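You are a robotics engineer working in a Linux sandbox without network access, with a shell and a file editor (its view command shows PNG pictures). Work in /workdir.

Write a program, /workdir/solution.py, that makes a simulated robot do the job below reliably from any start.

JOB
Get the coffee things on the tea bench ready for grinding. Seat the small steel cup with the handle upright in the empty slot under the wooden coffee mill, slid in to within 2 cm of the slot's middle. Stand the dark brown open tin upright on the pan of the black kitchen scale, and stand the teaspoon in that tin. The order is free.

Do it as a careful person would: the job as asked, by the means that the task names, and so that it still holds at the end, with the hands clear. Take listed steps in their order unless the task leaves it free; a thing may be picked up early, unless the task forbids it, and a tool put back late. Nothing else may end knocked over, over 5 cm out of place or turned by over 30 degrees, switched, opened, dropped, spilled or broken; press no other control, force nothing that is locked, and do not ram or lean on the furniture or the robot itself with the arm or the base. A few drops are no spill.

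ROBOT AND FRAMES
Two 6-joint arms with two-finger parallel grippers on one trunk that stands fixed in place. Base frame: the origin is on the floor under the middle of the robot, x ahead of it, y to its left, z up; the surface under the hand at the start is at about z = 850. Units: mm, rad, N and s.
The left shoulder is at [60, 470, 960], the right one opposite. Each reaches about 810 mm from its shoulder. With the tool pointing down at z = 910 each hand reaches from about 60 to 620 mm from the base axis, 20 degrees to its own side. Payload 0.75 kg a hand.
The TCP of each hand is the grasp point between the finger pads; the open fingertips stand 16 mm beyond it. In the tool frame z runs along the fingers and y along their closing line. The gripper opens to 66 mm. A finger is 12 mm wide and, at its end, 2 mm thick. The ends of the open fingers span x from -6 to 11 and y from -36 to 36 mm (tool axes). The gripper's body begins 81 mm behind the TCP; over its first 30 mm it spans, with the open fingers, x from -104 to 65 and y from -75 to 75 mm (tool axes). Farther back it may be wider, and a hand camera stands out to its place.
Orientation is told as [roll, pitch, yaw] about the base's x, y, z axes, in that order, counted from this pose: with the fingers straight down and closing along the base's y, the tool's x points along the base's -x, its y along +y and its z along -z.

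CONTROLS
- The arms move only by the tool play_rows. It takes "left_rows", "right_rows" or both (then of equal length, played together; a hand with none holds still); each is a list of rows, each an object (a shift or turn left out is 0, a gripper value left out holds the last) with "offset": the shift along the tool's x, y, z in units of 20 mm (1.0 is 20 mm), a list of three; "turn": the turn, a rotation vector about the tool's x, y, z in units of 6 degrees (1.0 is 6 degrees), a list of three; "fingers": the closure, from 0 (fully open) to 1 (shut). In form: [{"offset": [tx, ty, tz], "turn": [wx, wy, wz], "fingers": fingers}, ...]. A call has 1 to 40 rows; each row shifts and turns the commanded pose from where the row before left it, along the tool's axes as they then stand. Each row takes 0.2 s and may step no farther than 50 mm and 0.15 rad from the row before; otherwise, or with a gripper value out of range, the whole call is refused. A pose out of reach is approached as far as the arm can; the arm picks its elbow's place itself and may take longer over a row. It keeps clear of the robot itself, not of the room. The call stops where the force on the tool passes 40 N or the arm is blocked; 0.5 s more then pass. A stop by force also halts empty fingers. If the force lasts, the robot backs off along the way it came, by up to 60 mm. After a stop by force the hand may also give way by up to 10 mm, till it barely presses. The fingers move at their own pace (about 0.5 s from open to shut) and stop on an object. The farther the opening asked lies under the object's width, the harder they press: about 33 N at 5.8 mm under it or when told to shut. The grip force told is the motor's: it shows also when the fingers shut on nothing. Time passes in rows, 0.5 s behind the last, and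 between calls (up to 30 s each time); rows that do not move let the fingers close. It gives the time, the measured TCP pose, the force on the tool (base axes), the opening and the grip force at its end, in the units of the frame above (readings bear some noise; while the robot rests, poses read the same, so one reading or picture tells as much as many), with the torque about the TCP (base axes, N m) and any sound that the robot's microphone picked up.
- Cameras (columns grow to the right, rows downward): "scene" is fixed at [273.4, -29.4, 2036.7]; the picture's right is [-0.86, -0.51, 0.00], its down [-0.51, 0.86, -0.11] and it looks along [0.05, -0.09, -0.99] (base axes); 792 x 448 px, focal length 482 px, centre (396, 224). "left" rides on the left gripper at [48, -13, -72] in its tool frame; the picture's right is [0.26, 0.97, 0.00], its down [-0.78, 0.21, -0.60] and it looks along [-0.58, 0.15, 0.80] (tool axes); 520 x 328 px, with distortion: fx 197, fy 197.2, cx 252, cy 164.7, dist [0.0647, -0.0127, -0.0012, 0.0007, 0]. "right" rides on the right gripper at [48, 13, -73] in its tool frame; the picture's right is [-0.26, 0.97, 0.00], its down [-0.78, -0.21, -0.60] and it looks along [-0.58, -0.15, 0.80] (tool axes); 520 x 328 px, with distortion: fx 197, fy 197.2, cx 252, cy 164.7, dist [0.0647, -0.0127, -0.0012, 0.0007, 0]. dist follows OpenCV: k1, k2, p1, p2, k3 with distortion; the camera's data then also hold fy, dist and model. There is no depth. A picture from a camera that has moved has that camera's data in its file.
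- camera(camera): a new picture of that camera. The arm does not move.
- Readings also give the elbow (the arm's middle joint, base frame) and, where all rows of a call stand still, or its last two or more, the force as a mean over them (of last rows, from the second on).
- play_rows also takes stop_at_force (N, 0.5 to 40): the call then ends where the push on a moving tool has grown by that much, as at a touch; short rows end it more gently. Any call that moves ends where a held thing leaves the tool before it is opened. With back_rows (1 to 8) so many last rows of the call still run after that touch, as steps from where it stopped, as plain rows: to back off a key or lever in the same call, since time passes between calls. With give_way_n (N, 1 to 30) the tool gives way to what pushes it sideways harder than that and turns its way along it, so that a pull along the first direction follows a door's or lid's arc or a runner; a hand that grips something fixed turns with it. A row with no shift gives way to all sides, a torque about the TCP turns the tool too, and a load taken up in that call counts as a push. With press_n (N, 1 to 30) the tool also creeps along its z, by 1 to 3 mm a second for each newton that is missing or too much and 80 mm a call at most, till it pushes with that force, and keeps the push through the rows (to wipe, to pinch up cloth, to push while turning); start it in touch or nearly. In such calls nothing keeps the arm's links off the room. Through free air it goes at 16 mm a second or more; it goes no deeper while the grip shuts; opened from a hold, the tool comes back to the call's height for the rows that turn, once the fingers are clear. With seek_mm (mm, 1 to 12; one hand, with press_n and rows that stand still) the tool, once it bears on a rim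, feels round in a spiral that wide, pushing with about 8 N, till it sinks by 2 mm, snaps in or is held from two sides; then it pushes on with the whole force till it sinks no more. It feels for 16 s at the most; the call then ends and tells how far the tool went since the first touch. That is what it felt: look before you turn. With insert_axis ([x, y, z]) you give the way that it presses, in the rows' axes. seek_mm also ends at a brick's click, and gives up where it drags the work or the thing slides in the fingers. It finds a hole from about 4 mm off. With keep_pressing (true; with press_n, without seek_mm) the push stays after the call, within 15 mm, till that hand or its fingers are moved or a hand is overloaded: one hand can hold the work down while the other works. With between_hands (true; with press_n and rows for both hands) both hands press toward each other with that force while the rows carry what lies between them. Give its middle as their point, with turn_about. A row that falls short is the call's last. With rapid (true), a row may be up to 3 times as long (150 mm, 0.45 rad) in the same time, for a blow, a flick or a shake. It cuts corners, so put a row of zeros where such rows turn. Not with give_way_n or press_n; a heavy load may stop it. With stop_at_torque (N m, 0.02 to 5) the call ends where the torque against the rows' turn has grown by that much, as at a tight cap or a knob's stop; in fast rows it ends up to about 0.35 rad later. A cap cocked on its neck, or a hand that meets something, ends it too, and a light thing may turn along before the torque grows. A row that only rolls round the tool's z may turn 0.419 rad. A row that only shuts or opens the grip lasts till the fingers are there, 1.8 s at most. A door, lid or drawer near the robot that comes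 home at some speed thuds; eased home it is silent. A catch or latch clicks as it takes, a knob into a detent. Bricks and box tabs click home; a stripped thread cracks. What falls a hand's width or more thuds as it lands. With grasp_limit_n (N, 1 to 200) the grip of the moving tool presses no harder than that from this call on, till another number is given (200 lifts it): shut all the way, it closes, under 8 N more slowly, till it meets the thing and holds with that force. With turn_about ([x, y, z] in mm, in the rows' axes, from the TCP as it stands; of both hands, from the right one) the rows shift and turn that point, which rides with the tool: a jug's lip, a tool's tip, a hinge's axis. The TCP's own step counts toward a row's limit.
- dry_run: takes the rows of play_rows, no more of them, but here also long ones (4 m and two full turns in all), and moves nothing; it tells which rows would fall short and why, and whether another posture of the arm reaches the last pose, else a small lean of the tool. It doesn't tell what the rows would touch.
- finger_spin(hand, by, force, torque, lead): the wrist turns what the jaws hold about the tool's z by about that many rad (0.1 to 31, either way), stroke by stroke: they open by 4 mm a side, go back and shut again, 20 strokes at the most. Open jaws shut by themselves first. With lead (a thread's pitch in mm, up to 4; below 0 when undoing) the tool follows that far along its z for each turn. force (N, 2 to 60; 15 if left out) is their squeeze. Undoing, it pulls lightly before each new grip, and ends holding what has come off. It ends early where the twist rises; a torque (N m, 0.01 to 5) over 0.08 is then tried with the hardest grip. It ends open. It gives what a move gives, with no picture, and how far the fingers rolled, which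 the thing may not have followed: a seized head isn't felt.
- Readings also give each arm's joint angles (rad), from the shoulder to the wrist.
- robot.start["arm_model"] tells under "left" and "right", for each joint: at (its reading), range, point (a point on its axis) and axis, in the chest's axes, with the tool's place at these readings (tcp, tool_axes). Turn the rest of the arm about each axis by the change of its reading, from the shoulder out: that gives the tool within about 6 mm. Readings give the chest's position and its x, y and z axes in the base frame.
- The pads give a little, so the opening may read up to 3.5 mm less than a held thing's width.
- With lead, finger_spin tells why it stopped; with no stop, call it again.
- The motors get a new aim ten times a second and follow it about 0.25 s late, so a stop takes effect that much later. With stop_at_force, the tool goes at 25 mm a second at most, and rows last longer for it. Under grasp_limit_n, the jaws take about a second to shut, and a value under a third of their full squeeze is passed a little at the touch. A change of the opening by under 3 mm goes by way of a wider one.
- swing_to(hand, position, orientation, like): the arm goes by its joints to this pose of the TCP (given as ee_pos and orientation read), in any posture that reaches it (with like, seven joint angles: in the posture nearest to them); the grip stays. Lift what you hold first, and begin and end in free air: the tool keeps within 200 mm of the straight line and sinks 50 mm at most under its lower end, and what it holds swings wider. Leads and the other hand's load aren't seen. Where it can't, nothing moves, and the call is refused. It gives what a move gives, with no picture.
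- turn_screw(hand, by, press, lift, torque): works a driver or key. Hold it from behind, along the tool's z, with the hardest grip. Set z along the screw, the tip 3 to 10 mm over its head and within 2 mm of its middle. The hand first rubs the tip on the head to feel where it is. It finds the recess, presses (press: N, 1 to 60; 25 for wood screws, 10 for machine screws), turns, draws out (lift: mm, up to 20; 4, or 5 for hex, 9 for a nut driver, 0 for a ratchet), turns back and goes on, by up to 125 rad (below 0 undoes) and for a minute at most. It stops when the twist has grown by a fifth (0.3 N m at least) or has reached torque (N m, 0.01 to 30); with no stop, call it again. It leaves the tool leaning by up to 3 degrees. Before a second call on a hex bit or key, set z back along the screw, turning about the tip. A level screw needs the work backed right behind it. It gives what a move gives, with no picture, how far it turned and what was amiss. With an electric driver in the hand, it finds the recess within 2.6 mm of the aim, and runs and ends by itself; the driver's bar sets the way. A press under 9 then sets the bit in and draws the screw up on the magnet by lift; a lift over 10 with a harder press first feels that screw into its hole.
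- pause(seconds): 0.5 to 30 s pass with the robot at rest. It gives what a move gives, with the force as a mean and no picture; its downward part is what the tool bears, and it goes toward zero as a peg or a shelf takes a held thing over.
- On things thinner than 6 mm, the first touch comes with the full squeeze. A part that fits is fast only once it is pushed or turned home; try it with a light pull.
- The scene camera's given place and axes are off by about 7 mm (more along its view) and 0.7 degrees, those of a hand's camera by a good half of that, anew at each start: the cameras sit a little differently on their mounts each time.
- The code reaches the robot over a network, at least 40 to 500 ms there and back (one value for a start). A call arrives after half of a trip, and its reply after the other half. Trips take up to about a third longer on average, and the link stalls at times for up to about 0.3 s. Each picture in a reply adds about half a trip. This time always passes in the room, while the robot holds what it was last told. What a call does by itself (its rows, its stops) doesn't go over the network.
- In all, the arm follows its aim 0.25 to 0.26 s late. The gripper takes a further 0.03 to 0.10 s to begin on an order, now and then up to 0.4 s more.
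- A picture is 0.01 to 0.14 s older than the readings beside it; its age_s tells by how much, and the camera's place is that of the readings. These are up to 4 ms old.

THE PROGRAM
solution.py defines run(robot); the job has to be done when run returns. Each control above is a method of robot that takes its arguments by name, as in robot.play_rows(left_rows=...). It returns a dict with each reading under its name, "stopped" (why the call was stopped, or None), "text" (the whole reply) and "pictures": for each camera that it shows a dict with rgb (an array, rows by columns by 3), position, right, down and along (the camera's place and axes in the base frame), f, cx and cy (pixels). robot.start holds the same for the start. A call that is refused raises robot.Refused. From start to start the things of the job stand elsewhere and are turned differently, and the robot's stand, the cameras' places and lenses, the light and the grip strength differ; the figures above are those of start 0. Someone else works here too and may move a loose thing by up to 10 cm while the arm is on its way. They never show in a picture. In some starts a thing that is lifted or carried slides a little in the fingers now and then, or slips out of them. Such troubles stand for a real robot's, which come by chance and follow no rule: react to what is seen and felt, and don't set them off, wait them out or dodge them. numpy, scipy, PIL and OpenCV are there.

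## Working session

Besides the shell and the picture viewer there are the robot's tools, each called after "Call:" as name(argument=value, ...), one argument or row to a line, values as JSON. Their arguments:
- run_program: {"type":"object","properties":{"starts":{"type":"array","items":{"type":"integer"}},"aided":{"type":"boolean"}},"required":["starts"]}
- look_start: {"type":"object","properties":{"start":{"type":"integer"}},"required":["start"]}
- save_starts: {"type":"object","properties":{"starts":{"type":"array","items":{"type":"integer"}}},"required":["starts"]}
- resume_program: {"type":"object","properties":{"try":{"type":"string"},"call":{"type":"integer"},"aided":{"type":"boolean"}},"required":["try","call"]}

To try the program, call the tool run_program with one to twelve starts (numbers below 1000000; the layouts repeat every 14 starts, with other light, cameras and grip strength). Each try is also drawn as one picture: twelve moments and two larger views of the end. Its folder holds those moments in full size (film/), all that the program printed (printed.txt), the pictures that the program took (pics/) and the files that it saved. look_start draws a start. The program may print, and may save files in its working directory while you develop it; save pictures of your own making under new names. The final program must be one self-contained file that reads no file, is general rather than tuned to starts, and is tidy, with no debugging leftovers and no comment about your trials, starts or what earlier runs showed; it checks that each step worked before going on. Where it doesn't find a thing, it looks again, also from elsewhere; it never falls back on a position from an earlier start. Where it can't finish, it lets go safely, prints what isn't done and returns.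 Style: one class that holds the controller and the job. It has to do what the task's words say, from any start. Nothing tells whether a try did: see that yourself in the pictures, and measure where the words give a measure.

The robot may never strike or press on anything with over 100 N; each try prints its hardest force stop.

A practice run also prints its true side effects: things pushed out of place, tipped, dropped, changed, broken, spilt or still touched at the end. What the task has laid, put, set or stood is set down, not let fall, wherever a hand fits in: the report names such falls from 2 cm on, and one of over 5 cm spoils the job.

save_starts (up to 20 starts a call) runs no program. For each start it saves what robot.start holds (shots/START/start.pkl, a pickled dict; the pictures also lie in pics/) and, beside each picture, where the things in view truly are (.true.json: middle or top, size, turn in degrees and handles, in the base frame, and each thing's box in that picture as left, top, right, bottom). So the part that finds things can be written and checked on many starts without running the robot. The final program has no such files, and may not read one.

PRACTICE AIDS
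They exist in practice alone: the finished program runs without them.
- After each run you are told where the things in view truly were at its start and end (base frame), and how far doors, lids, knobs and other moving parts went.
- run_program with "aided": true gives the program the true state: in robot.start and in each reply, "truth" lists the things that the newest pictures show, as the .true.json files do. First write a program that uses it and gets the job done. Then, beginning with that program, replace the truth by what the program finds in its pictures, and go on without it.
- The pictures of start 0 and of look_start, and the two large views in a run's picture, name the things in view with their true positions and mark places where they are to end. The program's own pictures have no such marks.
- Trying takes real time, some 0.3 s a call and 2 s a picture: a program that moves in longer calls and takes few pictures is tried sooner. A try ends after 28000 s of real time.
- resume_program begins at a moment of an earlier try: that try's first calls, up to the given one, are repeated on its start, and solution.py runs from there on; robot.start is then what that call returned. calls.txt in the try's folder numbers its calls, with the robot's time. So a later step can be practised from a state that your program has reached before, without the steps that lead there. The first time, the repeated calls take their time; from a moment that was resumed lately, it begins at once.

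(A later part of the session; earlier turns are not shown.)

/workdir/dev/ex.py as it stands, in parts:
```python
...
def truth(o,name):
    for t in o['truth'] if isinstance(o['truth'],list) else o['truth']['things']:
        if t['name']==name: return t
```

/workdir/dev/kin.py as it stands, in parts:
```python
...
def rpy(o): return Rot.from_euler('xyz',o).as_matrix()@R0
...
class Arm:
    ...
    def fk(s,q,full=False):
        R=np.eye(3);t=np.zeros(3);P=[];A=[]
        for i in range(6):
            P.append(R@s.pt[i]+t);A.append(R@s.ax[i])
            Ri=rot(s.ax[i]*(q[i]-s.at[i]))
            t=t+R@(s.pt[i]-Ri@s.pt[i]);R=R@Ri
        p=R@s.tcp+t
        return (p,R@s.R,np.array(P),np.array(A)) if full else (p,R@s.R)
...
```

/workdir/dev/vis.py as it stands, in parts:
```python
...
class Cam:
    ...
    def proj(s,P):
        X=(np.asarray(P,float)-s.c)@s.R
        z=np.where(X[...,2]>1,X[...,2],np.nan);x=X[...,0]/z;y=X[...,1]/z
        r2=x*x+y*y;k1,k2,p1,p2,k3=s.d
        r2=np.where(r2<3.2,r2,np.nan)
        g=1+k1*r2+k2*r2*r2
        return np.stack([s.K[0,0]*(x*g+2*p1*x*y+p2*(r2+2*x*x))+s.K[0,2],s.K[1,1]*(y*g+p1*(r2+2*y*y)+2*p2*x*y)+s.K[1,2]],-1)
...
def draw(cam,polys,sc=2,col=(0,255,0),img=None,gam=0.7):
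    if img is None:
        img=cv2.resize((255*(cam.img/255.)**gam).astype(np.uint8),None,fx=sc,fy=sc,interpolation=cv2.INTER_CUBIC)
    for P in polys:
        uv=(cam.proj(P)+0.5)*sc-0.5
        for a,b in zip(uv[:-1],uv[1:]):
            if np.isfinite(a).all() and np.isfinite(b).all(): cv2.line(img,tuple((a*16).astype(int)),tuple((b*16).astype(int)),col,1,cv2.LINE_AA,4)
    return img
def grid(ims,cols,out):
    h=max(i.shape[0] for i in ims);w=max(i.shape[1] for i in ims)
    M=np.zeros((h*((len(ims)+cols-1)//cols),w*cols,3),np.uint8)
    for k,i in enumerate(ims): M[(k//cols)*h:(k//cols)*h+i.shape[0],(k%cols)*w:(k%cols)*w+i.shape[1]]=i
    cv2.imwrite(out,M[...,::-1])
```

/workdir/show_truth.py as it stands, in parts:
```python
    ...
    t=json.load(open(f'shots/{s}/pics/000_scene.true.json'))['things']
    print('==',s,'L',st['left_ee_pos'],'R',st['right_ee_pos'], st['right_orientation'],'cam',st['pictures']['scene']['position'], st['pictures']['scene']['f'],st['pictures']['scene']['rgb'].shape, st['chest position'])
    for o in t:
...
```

View /tmp/a.png

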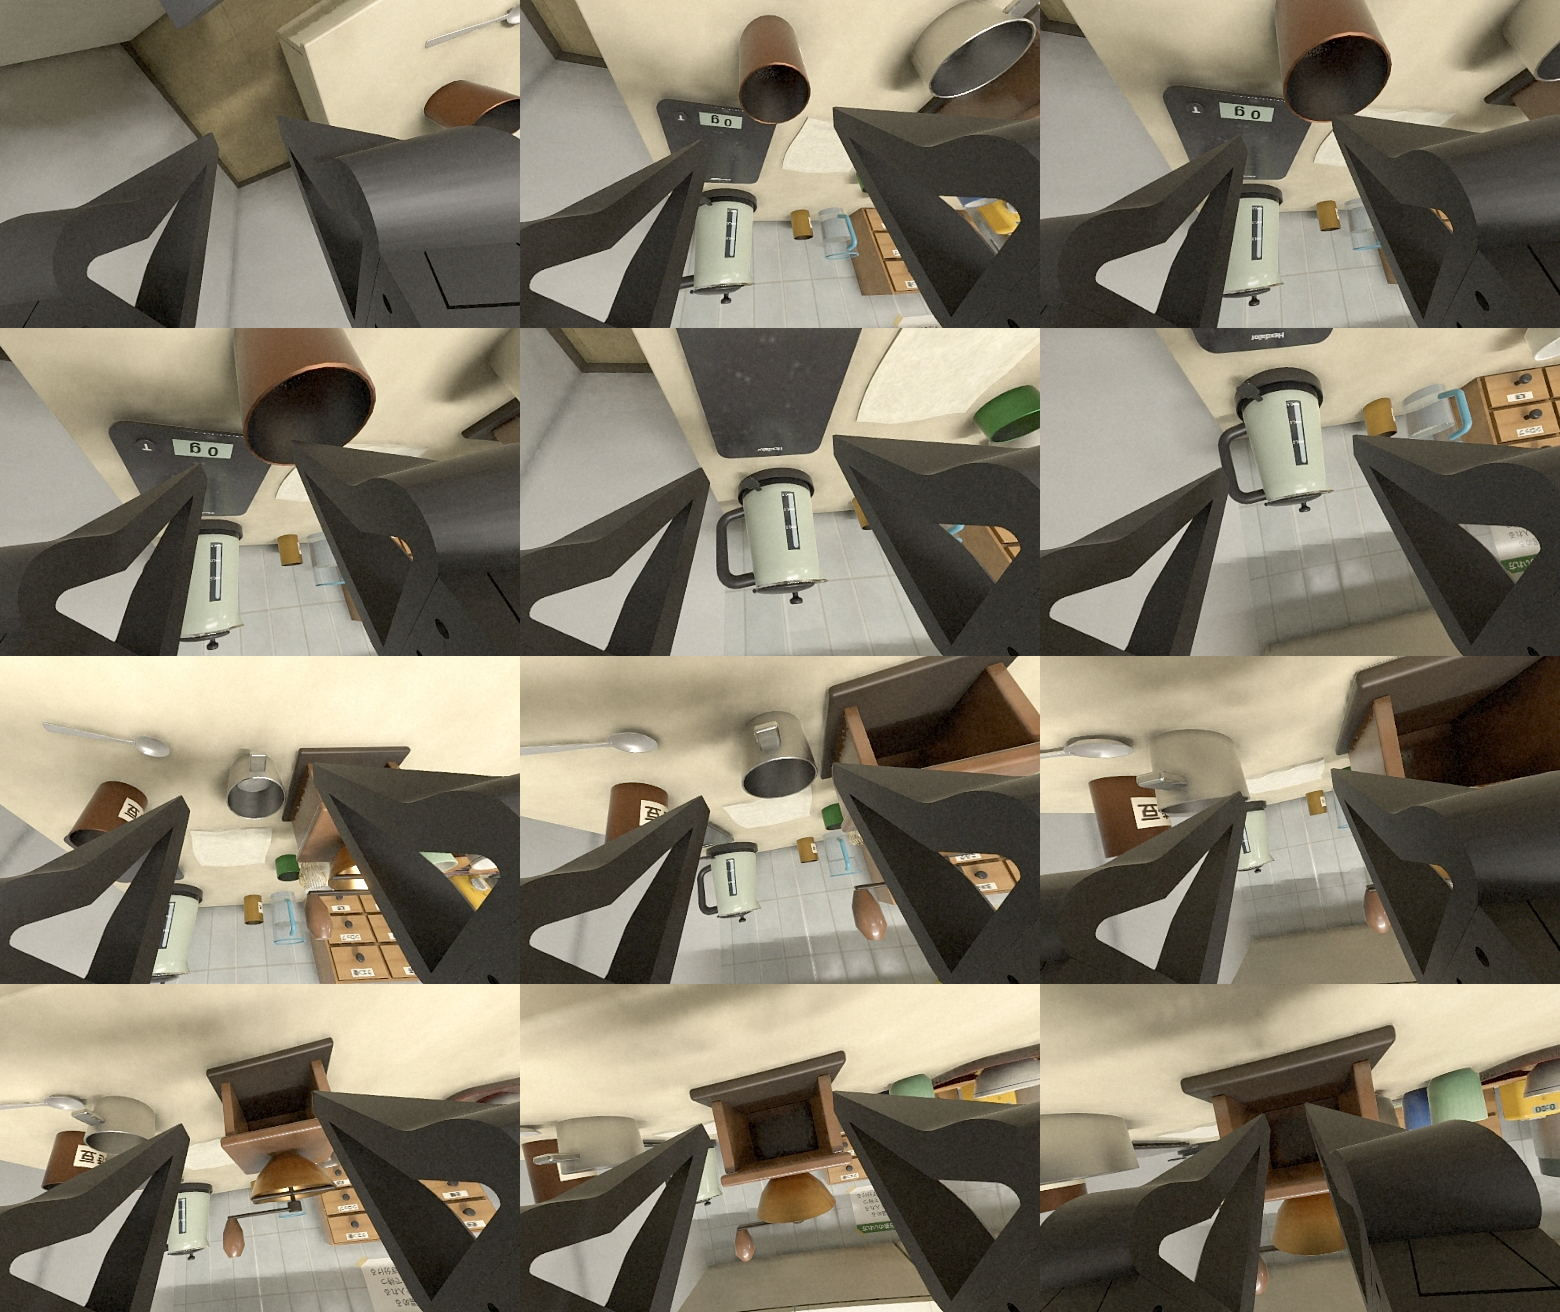

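```bash
cd /workdir/dev; cat >> vis.py <<'E'
def load(run):
    import pickle
    L=pickle.load(open(f'/workdir/runs/{run}/log.pkl','rb'));D={};last=None
    for o in L:
        if 'right_ee_pos' in o: last=o
        for c,p in o['pictures'].items():
            cam=Cam(p);cam.state=last;cam.truth=o.get('truth');cam.pic=p
            D[(o.get('tag') or ('start' if o is L[0] else 'x%d'%len(D)))+('' if c=='right' else '_'+c)]=cam
    return D
def crop(img,box,sc,gam=0.7,ticks=10):
    x0,y0,x1,y1=box
    a=cv2.resize((255*(img[y0:y1,x0:x1]/255.)**gam).astype(np.uint8),None,fx=sc,fy=sc,interpolation=cv2.INTER_CUBIC)
    if ticks:
        for x in range(-(-x0//ticks)*ticks,x1,ticks):
            X=int((x-x0+0.5)*sc);cv2.line(a,(X,0),(X,6),(255,0,0));
            if x%(2*ticks)==0: cv2.putText(a,str(x),(X-12,18),0,0.4,(255,0,0))
        for y in range(-(-y0//ticks)*ticks,y1,ticks):
            Y=int((y-y0+0.5)*sc);cv2.line(a,(0,Y),(6,Y),(255,0,0))
            if y%(2*ticks)==0: cv2.putText(a,str(y),(8,Y+4),0,0.4,(255,0,0))
    return a
E
python3 - <<'E'
from vis import *
D=load('004_start7');E=load('004_start12')
grid([crop(D['mill2'].img,(160,55,340,290),4,0.55),crop(D['mill1'].img,(190,45,370,280),4,0.55),crop(D['cup2'].img,(210,45,310,150),7),crop(E['cup3'].img,(190,50,330,170),5)],2,'/tmp/a.png')
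E
```

```text
(no output)
```

View /tmp/a.png

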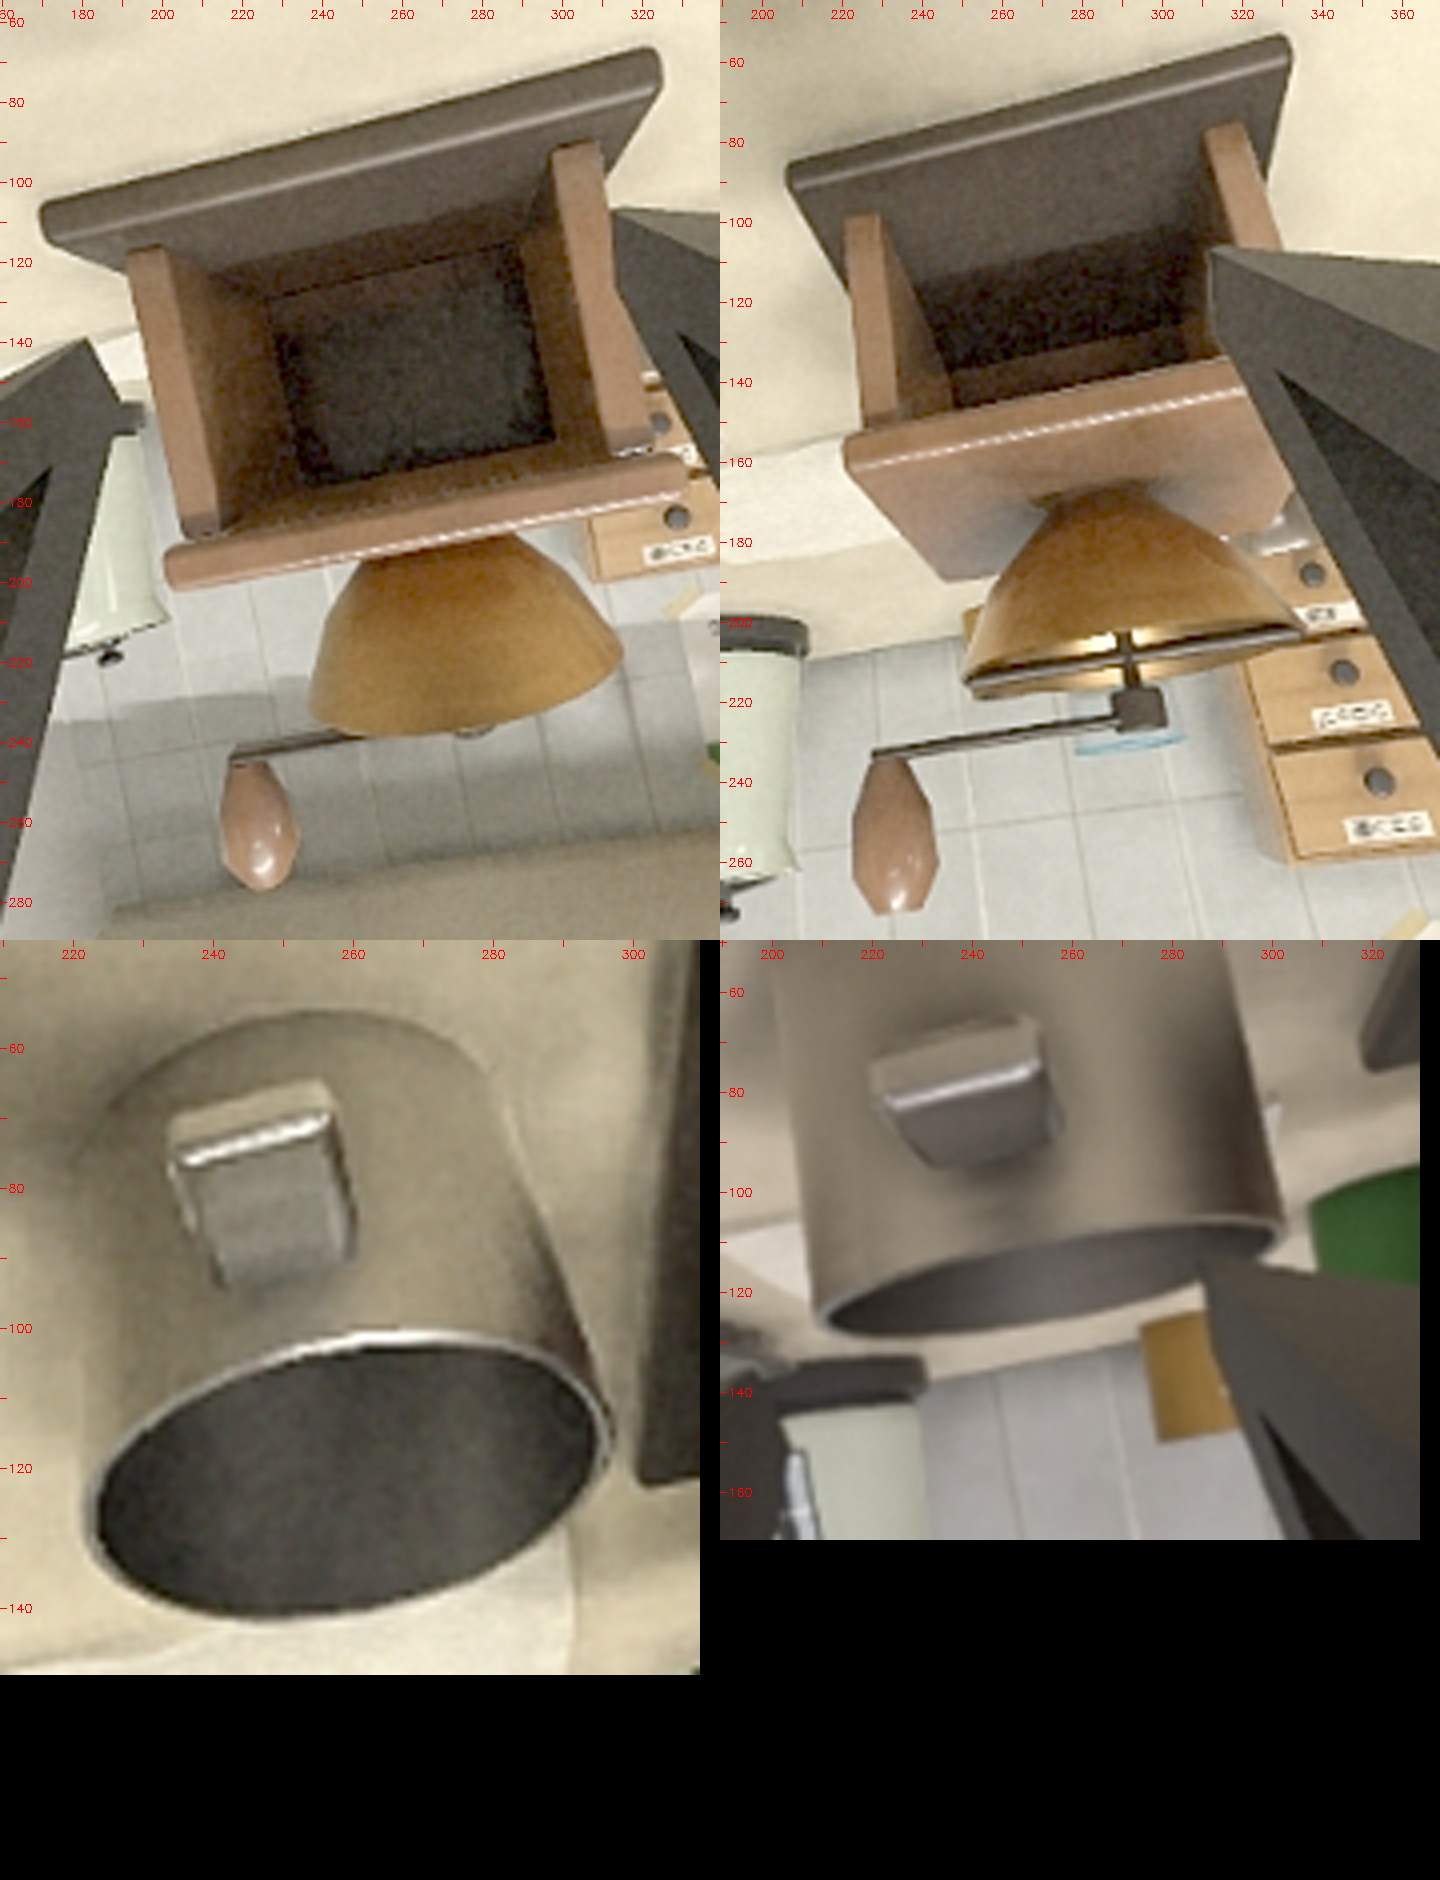

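```bash
cd /workdir/dev; python3 - <<'E'
from vis import *
D=load('004_start0')
ims=[]
for t in ['f0.00','f0.25','f0.50','f0.75']:
    c=D[t];st=c.state;R=rpy(st['right_orientation']);p=np.array(st['right_ee_pos']);w=st['right_gripper_width']/2
    print(w,((c.c-p)@R).round(1),(R.T@c.R).round(3).T.tolist())
    P=[np.array([[-6,s*w,16],[6,s*w,16]])@R.T+p for s in(-1,1)]+[np.array([[0,s*w,0],[0,s*w,16]])@R.T+p for s in(-1,1)]
    a=draw(c,P,2,gam=0.5)[160:]
    for x in range(0,520,20):
        cv2.line(a,(2*x,0),(2*x,6),(255,0,0)); 
        if x%40==0: cv2.putText(a,str(x),(2*x-10,18),0,0.4,(255,0,0))
    for y in range(100,328,20): cv2.line(a,(0,2*y-160),(6,2*y-160),(255,0,0));cv2.putText(a,str(y),(8,2*y-156),0,0.4,(255,0,0))
    ims.append(a)
grid(ims[0:1]+ims[2:3],1,'/tmp/a.png')
E
```

```text
32.9 [ 47.9  13.2 -73.3] [[-0.257, 0.966, -0.0], [-0.775, -0.206, -0.597], [-0.577, -0.154, 0.802]]
24.95 [ 48.   12.9 -73. ] [[-0.256, 0.967, 0.0], [-0.776, -0.205, -0.597], [-0.577, -0.153, 0.802]]
16.55 [ 47.9  13.  -73.2] [[-0.256, 0.967, 0.0], [-0.775, -0.205, -0.597], [-0.577, -0.153, 0.802]]
8.55 [ 48.   13.  -73.2] [[-0.255, 0.967, 0.0], [-0.776, -0.205, -0.597], [-0.577, -0.153, 0.802]]
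```

View /tmp/a.png

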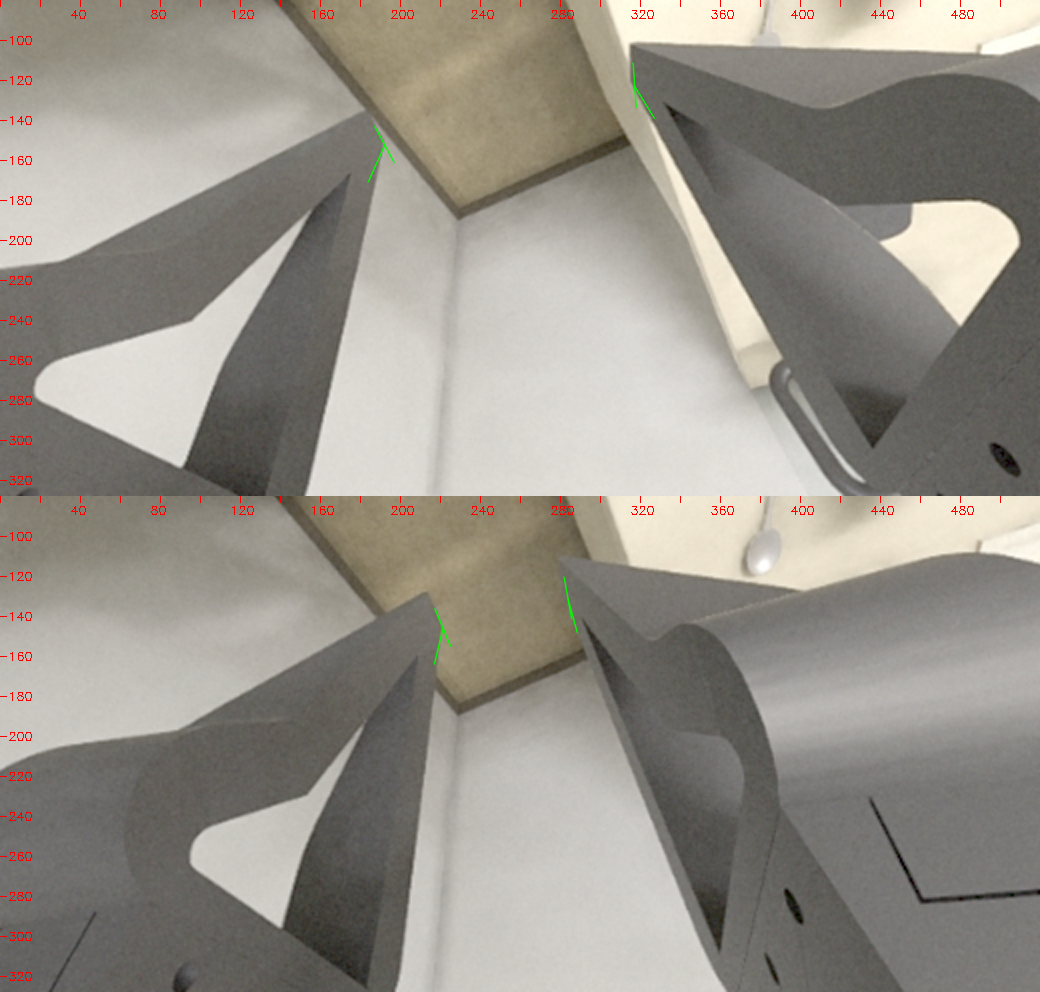

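Call:
save_starts(
  starts=[100,101,102,103,104,105,106,107,108,109,110,111,112,113,114,115,116,117,118,119],
)

```text
shots/100: start.pkl, pics/000_scene.true.json, pics/000_right.true.json, pics/000_left.true.json
shots/101: start.pkl, pics/000_scene.true.json, pics/000_right.true.json, pics/000_left.true.json
shots/102: start.pkl, pics/000_scene.true.json, pics/000_right.true.json, pics/000_left.true.json
shots/103: start.pkl, pics/000_scene.true.json, pics/000_right.true.json, pics/000_left.true.json
shots/104: start.pkl, pics/000_scene.true.json, pics/000_right.true.json, pics/000_left.true.json
shots/105: start.pkl, pics/000_scene.true.json, pics/000_right.true.json, pics/000_left.true.json
shots/106: start.pkl, pics/000_scene.true.json, pics/000_right.true.json, pics/000_left.true.json
shots/107: start.pkl, pics/000_scene.true.json, pics/000_right.true.json, pics/000_left.true.json
shots/108: start.pkl, pics/000_scene.true.json, pics/000_right.true.json, pics/000_left.true.json
shots/109: start.pkl, pics/000_scene.true.json, pics/000_right.true.json, pics/000_left.true.json
shots/110: start.pkl, pics/000_scene.true.json, pics/000_right.true.json, pics/000_left.true.json
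shots/111: start.pkl, pics/000_scene.true.json, pics/000_right.true.json, pics/000_left.true.json
shots/112: start.pkl, pics/000_scene.true.json, pics/000_right.true.json, pics/000_left.true.json
shots/113: start.pkl, pics/000_scene.true.json, pics/000_right.true.json, pics/000_left.true.json
shots/114: start.pkl, pics/000_scene.true.json, pics/000_right.true.json, pics/000_left.true.json
shots/115: start.pkl, pics/000_scene.true.json, pics/000_right.true.json, pics/000_left.true.json
shots/116: start.pkl, pics/000_scene.true.json, pics/000_right.true.json, pics/000_left.true.json
shots/117: start.pkl, pics/000_scene.true.json, pics/000_right.true.json, pics/000_left.true.json
shots/118: start.pkl, pics/000_scene.true.json, pics/000_right.true.json, pics/000_left.true.json
shots/119: start.pkl, pics/000_scene.true.json, pics/000_right.true.json, pics/000_left.true.json
```

```bash
cd /workdir/dev; python3 - <<'E'
from vis import *;import pickle,re,glob
np.set_printoptions(linewidth=200,suppress=True,precision=2)
for s in (0,9):
    L=pickle.load(open(f'../runs/004_start{s}/log.pkl','rb'))
    a=Arm(L[0]['arm_model']['right']);qp=a.at
    mv=[o for o in L[1:] if 'right_ee_pos' in o]
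    for o,l in zip(mv,open(f'../runs/004_start{s}/printed.txt')):
        m=re.search(r'err \[(.*?)\] \[(.*?)\]',l)
        e=np.r_[np.fromstring(m[1],sep=' '),np.radians(np.fromstring(m[2],sep=' '))]
        q=np.array(o['right_joint angles'])[[0,1,3,4,5,6]]
        p,R,P,A=a.fk(q,True);J=np.vstack([np.cross(A,p-P).T,A.T])
        print(o['tag'].ljust(6),'lag',np.degrees(np.linalg.solve(J,-e)),'moved',np.degrees(q-qp).round(0),'fk',(p-o['right_ee_pos']).round(1));qp=q
M=[]
for f in glob.glob('../shots/*/start.pkl'):
    st=pickle.load(open(f,'rb'));c=Cam(st['pictures']['right']);R=rpy(st['right_orientation'])
    M.append(np.r_[(c.c-st['right_ee_pos'])@R,100*(R.T@c.R).T.ravel(),c.K[0,0],c.K[0,2],c.K[1,2],100*c.d[0]])
print(np.mean(M,0));print(np.std(M,0))
E
```

```text
park   lag [ 0.15 -0.85  0.52 -0.33 -0.38  0.28] moved [-51. -16.  23.   0.  -6. -36.] fk [ 0.2 -0.3 -0.5]
f0.25  lag [ 0.55 -0.69  0.17 -0.35 -0.1   0.57] moved [-0. -0.  0.  0. -0. -0.] fk [0.4 0.4 0.1]
f0.50  lag [ 0.87 -0.65  0.11 -0.67 -0.06  0.92] moved [-0.  0.  0.  0.  0. -0.] fk [ 0.3 -0.2  0.3]
f0.75  lag [ 0.87 -0.63  0.07 -0.67 -0.05  0.83] moved [0. 0. 0. 0. 0. 0.] fk [ 0.2 -0.1 -0.2]
f1.00  lag [ 0.66 -0.62  0.04 -0.35 -0.05  0.79] moved [ 0. -0.  0. -0.  0.  0.] fk [0.  0.1 0.3]
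f0.00  lag [ 0.95 -0.58  0.02 -0.67 -0.04  0.91] moved [-0.  0.  0.  0.  0. -0.] fk [0.2 0.4 0.3]
tin1   lag [ 0.46  0.48 -0.31 -0.07 -0.33 -0.14] moved [ 51.  11.   9.  -1. -40.   1.] fk [-0.1  0.2 -0.4]
tin2   lag [-0.09  0.43  0.27  0.09 -0.55 -0.28] moved [ -6.   5.   7.   4. -17.  -9.] fk [ 0.3 -0.2 -0.1]
tin3   lag [ 0.18  0.37  0.31  0.18 -0.27 -0.12] moved [ 0.  4.  1.  0. -5. -0.] fk [0.2 0.4 0.5]
pan1   lag [-0.08  0.39 -0.73 -0.64  0.15  0.42] moved [-15.  18. -37.  -3.  19.   9.] fk [-0.2 -0.   0.3]
pan2   lag [ 0.05 -0.34 -0.1  -0.45 -0.09  0.09] moved [ -4.  23. -24.   2.   1.  -4.] fk [ 0.2 -0.4  0.6]
pan3   lag [ 0.23 -1.88  1.14 -0.08 -1.15 -0.26] moved [  3. -30.  34.  -2. -28.   4.] fk [-0.  -0.3  0.3]
sp1    lag [ 0.15 -1.46  0.98  0.02  0.03 -0.05] moved [ 9. -5. -0. -1. 54.  1.] fk [-0.4  0.2  0.2]
cup1   lag [ 0.35  0.27 -0.24 -0.11 -0.55  0.38] moved [ 40.  15. -15. -11. -10.  49.] fk [0.2 0.4 0. ]
cup2   lag [ 0.31  0.11  0.6  -0.32 -0.47  0.33] moved [  7.   5.   9. -25. -13.  35.] fk [ 0.1 -0.2 -0.3]
cup3   lag [ 0.32  0.1   0.84 -0.69 -0.34  0.81] moved [  5.   7.   9. -28.  -3.  28.] fk [ 0.2 -0.2 -0.8]
mill0  lag [ 0.17 -1.96  0.48  0.24 -0.13  0.05] moved [12. -3.  2.  5. 10.  3.] fk [-0.2 -0.2 -0.1]
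mill1  lag [-0.25  0.19 -0.8   0.67  0.19 -0.28] moved [ -6.  15. -49.  30.  16. -34.] fk [ 0.2 -0.  -0.1]
mill2  lag [ 0.51  0.06  0.67 -0.42 -0.31  0.83] moved [  6.   9.  10. -26.  -8.  22.] fk [-0.2 -0.1 -0.8]
mill3  lag [ 0.06 -0.01 -0.39  0.   -0.23  0.09] moved [-5.  1. -1. -1. -4. -2.] fk [ 0.3  0.2 -0.2]
mill4  lag [ 0.13 -0.44  0.4  -0.04 -0.23  0.41] moved [ 0.  0. -1.  0. -0. -0.] fk [-0.4  0.   0.2]
park   lag [-0.47 -0.39  0.19 -0.17  0.47 -0.11] moved [-25. -16.  14.   0.   2. -10.] fk [ 0.1 -0.  -0.1]
f0.25  lag [-0.28 -0.25  0.03 -0.1   0.19 -0.1 ] moved [-0. -0.  0.  0.  0. -0.] fk [0.2 0.1 0.1]
f0.50  lag [-0.3  -0.15 -0.04 -0.1   0.16 -0.12] moved [ 0. -0.  0. -0.  0.  0.] fk [ 0.1 -0.1 -0.1]
f0.75  lag [-0.27 -0.14 -0.08 -0.1   0.2  -0.09] moved [0. 0. 0. 0. 0. 0.] fk [ 0.1 -0.   0.1]
f1.00  lag [-0.26 -0.12 -0.11 -0.1   0.21 -0.09] moved [0. 0. 0. 0. 0. 0.] fk [-0.   0.  -0.4]
f0.00  lag [-0.26 -0.1  -0.15 -0.1   0.22 -0.08] moved [0. 0. 0. 0. 0. 0.] fk [ 0.1  0.  -0.3]
tin1   lag [-0.3   0.33 -0.36  0.35 -0.56 -0.78] moved [ 36.  27.  -7.  -0. -39.   0.] fk [-0.   0.2 -0.3]
tin2   lag [-0.21  0.23  0.69  0.16 -0.68 -0.43] moved [ -5.   4.   6.   3. -16.  -7.] fk [ 0.2 -0.3 -0.1]
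tin3   lag [-0.28  0.41  0.46  0.58 -0.72 -0.68] moved [ 0.  3.  0. -0. -4.  0.] fk [ 0.2 -0.3  0.2]
pan1   lag [-0.17  0.45 -0.73 -0.22  0.18  0.47] moved [ -3.  13. -33.  -3.  20.   6.] fk [-0.  -0.3  0.2]
pan2   lag [-0.03 -0.99  2.24  0.19 -1.68 -0.15] moved [ -3.  29. -38.   1.  10.  -3.] fk [-0.2  0.5 -0.1]
pan3   lag [ 0.05 -2.16  1.24 -0.21 -0.9   0.11] moved [  3. -36.  51.  -1. -39.   3.] fk [-0.4  0.2 -0.5]
sp1    lag [ 0.09 -1.48  0.97  0.24  0.3  -0.03] moved [  8. -26.  23.  -0.  51.   2.] fk [0.  0.3 0.1]
cup1   lag [-0.02  0.4  -1.26  0.47  0.28  0.07] moved [ 54.  23. -21. -13.  -9.  61.] fk [ 0.3 -0.   0.1]
cup2   lag [-0.01 -0.14  0.15 -0.02 -0.15 -0.02] moved [  7.   8.   6. -23.  -8.  33.] fk [-0.1 -0.1  0.2]
cup3   lag [ 0.09 -0.06  0.17 -0.15 -0.04 -0.  ] moved [  5.   8.   7. -24.  -1.  23.] fk [-0.4 -0.2  0.4]
mill0  lag [-0.38 -1.94 -0.42  0.17 -0.74 -0.55] moved [-6.  0. -2. -1. -2. -7.] fk [0.2 0.2 0.5]
mill1  lag [-0.37 -1.44  1.39  0.89 -0.64  0.23] moved [ -5.  16. -52.  32.  19. -36.] fk [ 0.3 -0.1 -0.1]
mill2  lag [ 0.28  0.16 -0.   -0.23  0.02  0.23] moved [  6.   6.  16. -27. -13.  25.] fk [ 0.2  0.1 -0.6]
mill3  lag [-0.16  0.14 -1.34  0.21 -0.31 -0.48] moved [-5.  2. -2. -1. -3. -3.] fk [0.1 0.1 0.1]
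mill4  lag [-0.11 -0.15 -0.93  0.56  0.   -0.32] moved [-0.  0. -0. -0. -0. -0.] fk [ 0.2 -0.1 -0.3]
[ 48.24  12.81 -73.05 -25.59  96.67   0.02 -77.57 -20.52 -59.68 -57.69 -15.29  80.24 197.   252.   164.7    6.47]
[0.39 0.31 0.37 0.1  0.03 0.1  0.07 0.11 0.08 0.09 0.09 0.06 0.   0.   0.   0.  ]
```

```bash
cd /workdir/dev; cat >> vis.py <<'E'
def shot(s):
    import pickle,json
    st=pickle.load(open(f'/workdir/shots/{s}/start.pkl','rb'))
    st['truth']=json.load(open(f'/workdir/shots/{s}/pics/000_scene.true.json'))['things']
    return st
def rectify(cam,c,z,half,res):
    a=np.arange(-half,half,res)
    X,Y=np.meshgrid(c[0]-a,c[1]-a,indexing='ij')
    uv=np.nan_to_num(cam.proj(np.stack([X,Y,np.full_like(X,z)],-1)),nan=-1).astype(np.float32)
    return cv2.remap(cam.img,uv[...,0],uv[...,1],cv2.INTER_CUBIC)
E
python3 - <<'E'
from vis import *;from ex import truth
ims=[]
for s in [100,101,102,103,104,105,106,107,108,109]:
    st=shot(s);c=Cam(st['pictures']['scene'])
    pan=np.array(truth(st,'kitchen scale pan')['top'])
    ims.append([rectify(c,truth(st,'teaspoon')['centre'],853,75,1),rectify(c,truth(st,'grounds cup')['centre'],905,75,1),rectify(c,truth(st,'ground coffee tin')['centre'],935,75,1),rectify(c,pan+[-223,390,0],950,112.5,1.5),rectify(c,pan-[18,0,0],868,150,2)])
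    print(s,truth(st,'teaspoon')['centre'],truth(st,'grounds cup')['centre'],truth(st,'ground coffee tin')['centre'],pan)
grid([ims[i][k] for k in range(5) for i in range(10)],10,'/tmp/a.png')
E
```

```text
100 [336.0, -384.0, 852.0] [440.0, -207.0, 878.0] [435.0, -358.0, 892.0] [ 633. -320.  868.]
101 [368.0, -399.0, 852.0] [342.0, -59.0, 878.0] [374.0, -281.0, 892.0] [ 633. -320.  868.]
102 [384.0, -366.0, 852.0] [312.0, -192.0, 878.0] [436.0, -221.0, 892.0] [ 633. -320.  868.]
103 [354.0, -211.0, 852.0] [357.0, -87.0, 878.0] [469.0, -382.0, 892.0] [ 683. -320.  868.]
104 [349.0, -297.0, 852.0] [496.0, -142.0, 878.0] [486.0, -281.0, 892.0] [ 683. -320.  868.]
105 [376.0, -236.0, 852.0] [418.0, -63.0, 878.0] [477.0, -268.0, 892.0] [ 683. -320.  868.]
106 [417.0, -354.0, 852.0] [506.0, -81.0, 878.0] [450.0, -232.0, 892.0] [ 683. -320.  868.]
107 [335.0, -369.0, 852.0] [321.0, -44.0, 878.0] [493.0, -300.0, 892.0] [ 683. -320.  868.]
108 [397.0, -197.0, 852.0] [319.0, -65.0, 878.0] [431.0, -283.0, 892.0] [ 633. -320.  868.]
109 [330.0, -251.0, 852.0] [508.0, -86.0, 878.0] [520.0, -185.0, 892.0] [ 683. -320.  868.]
```

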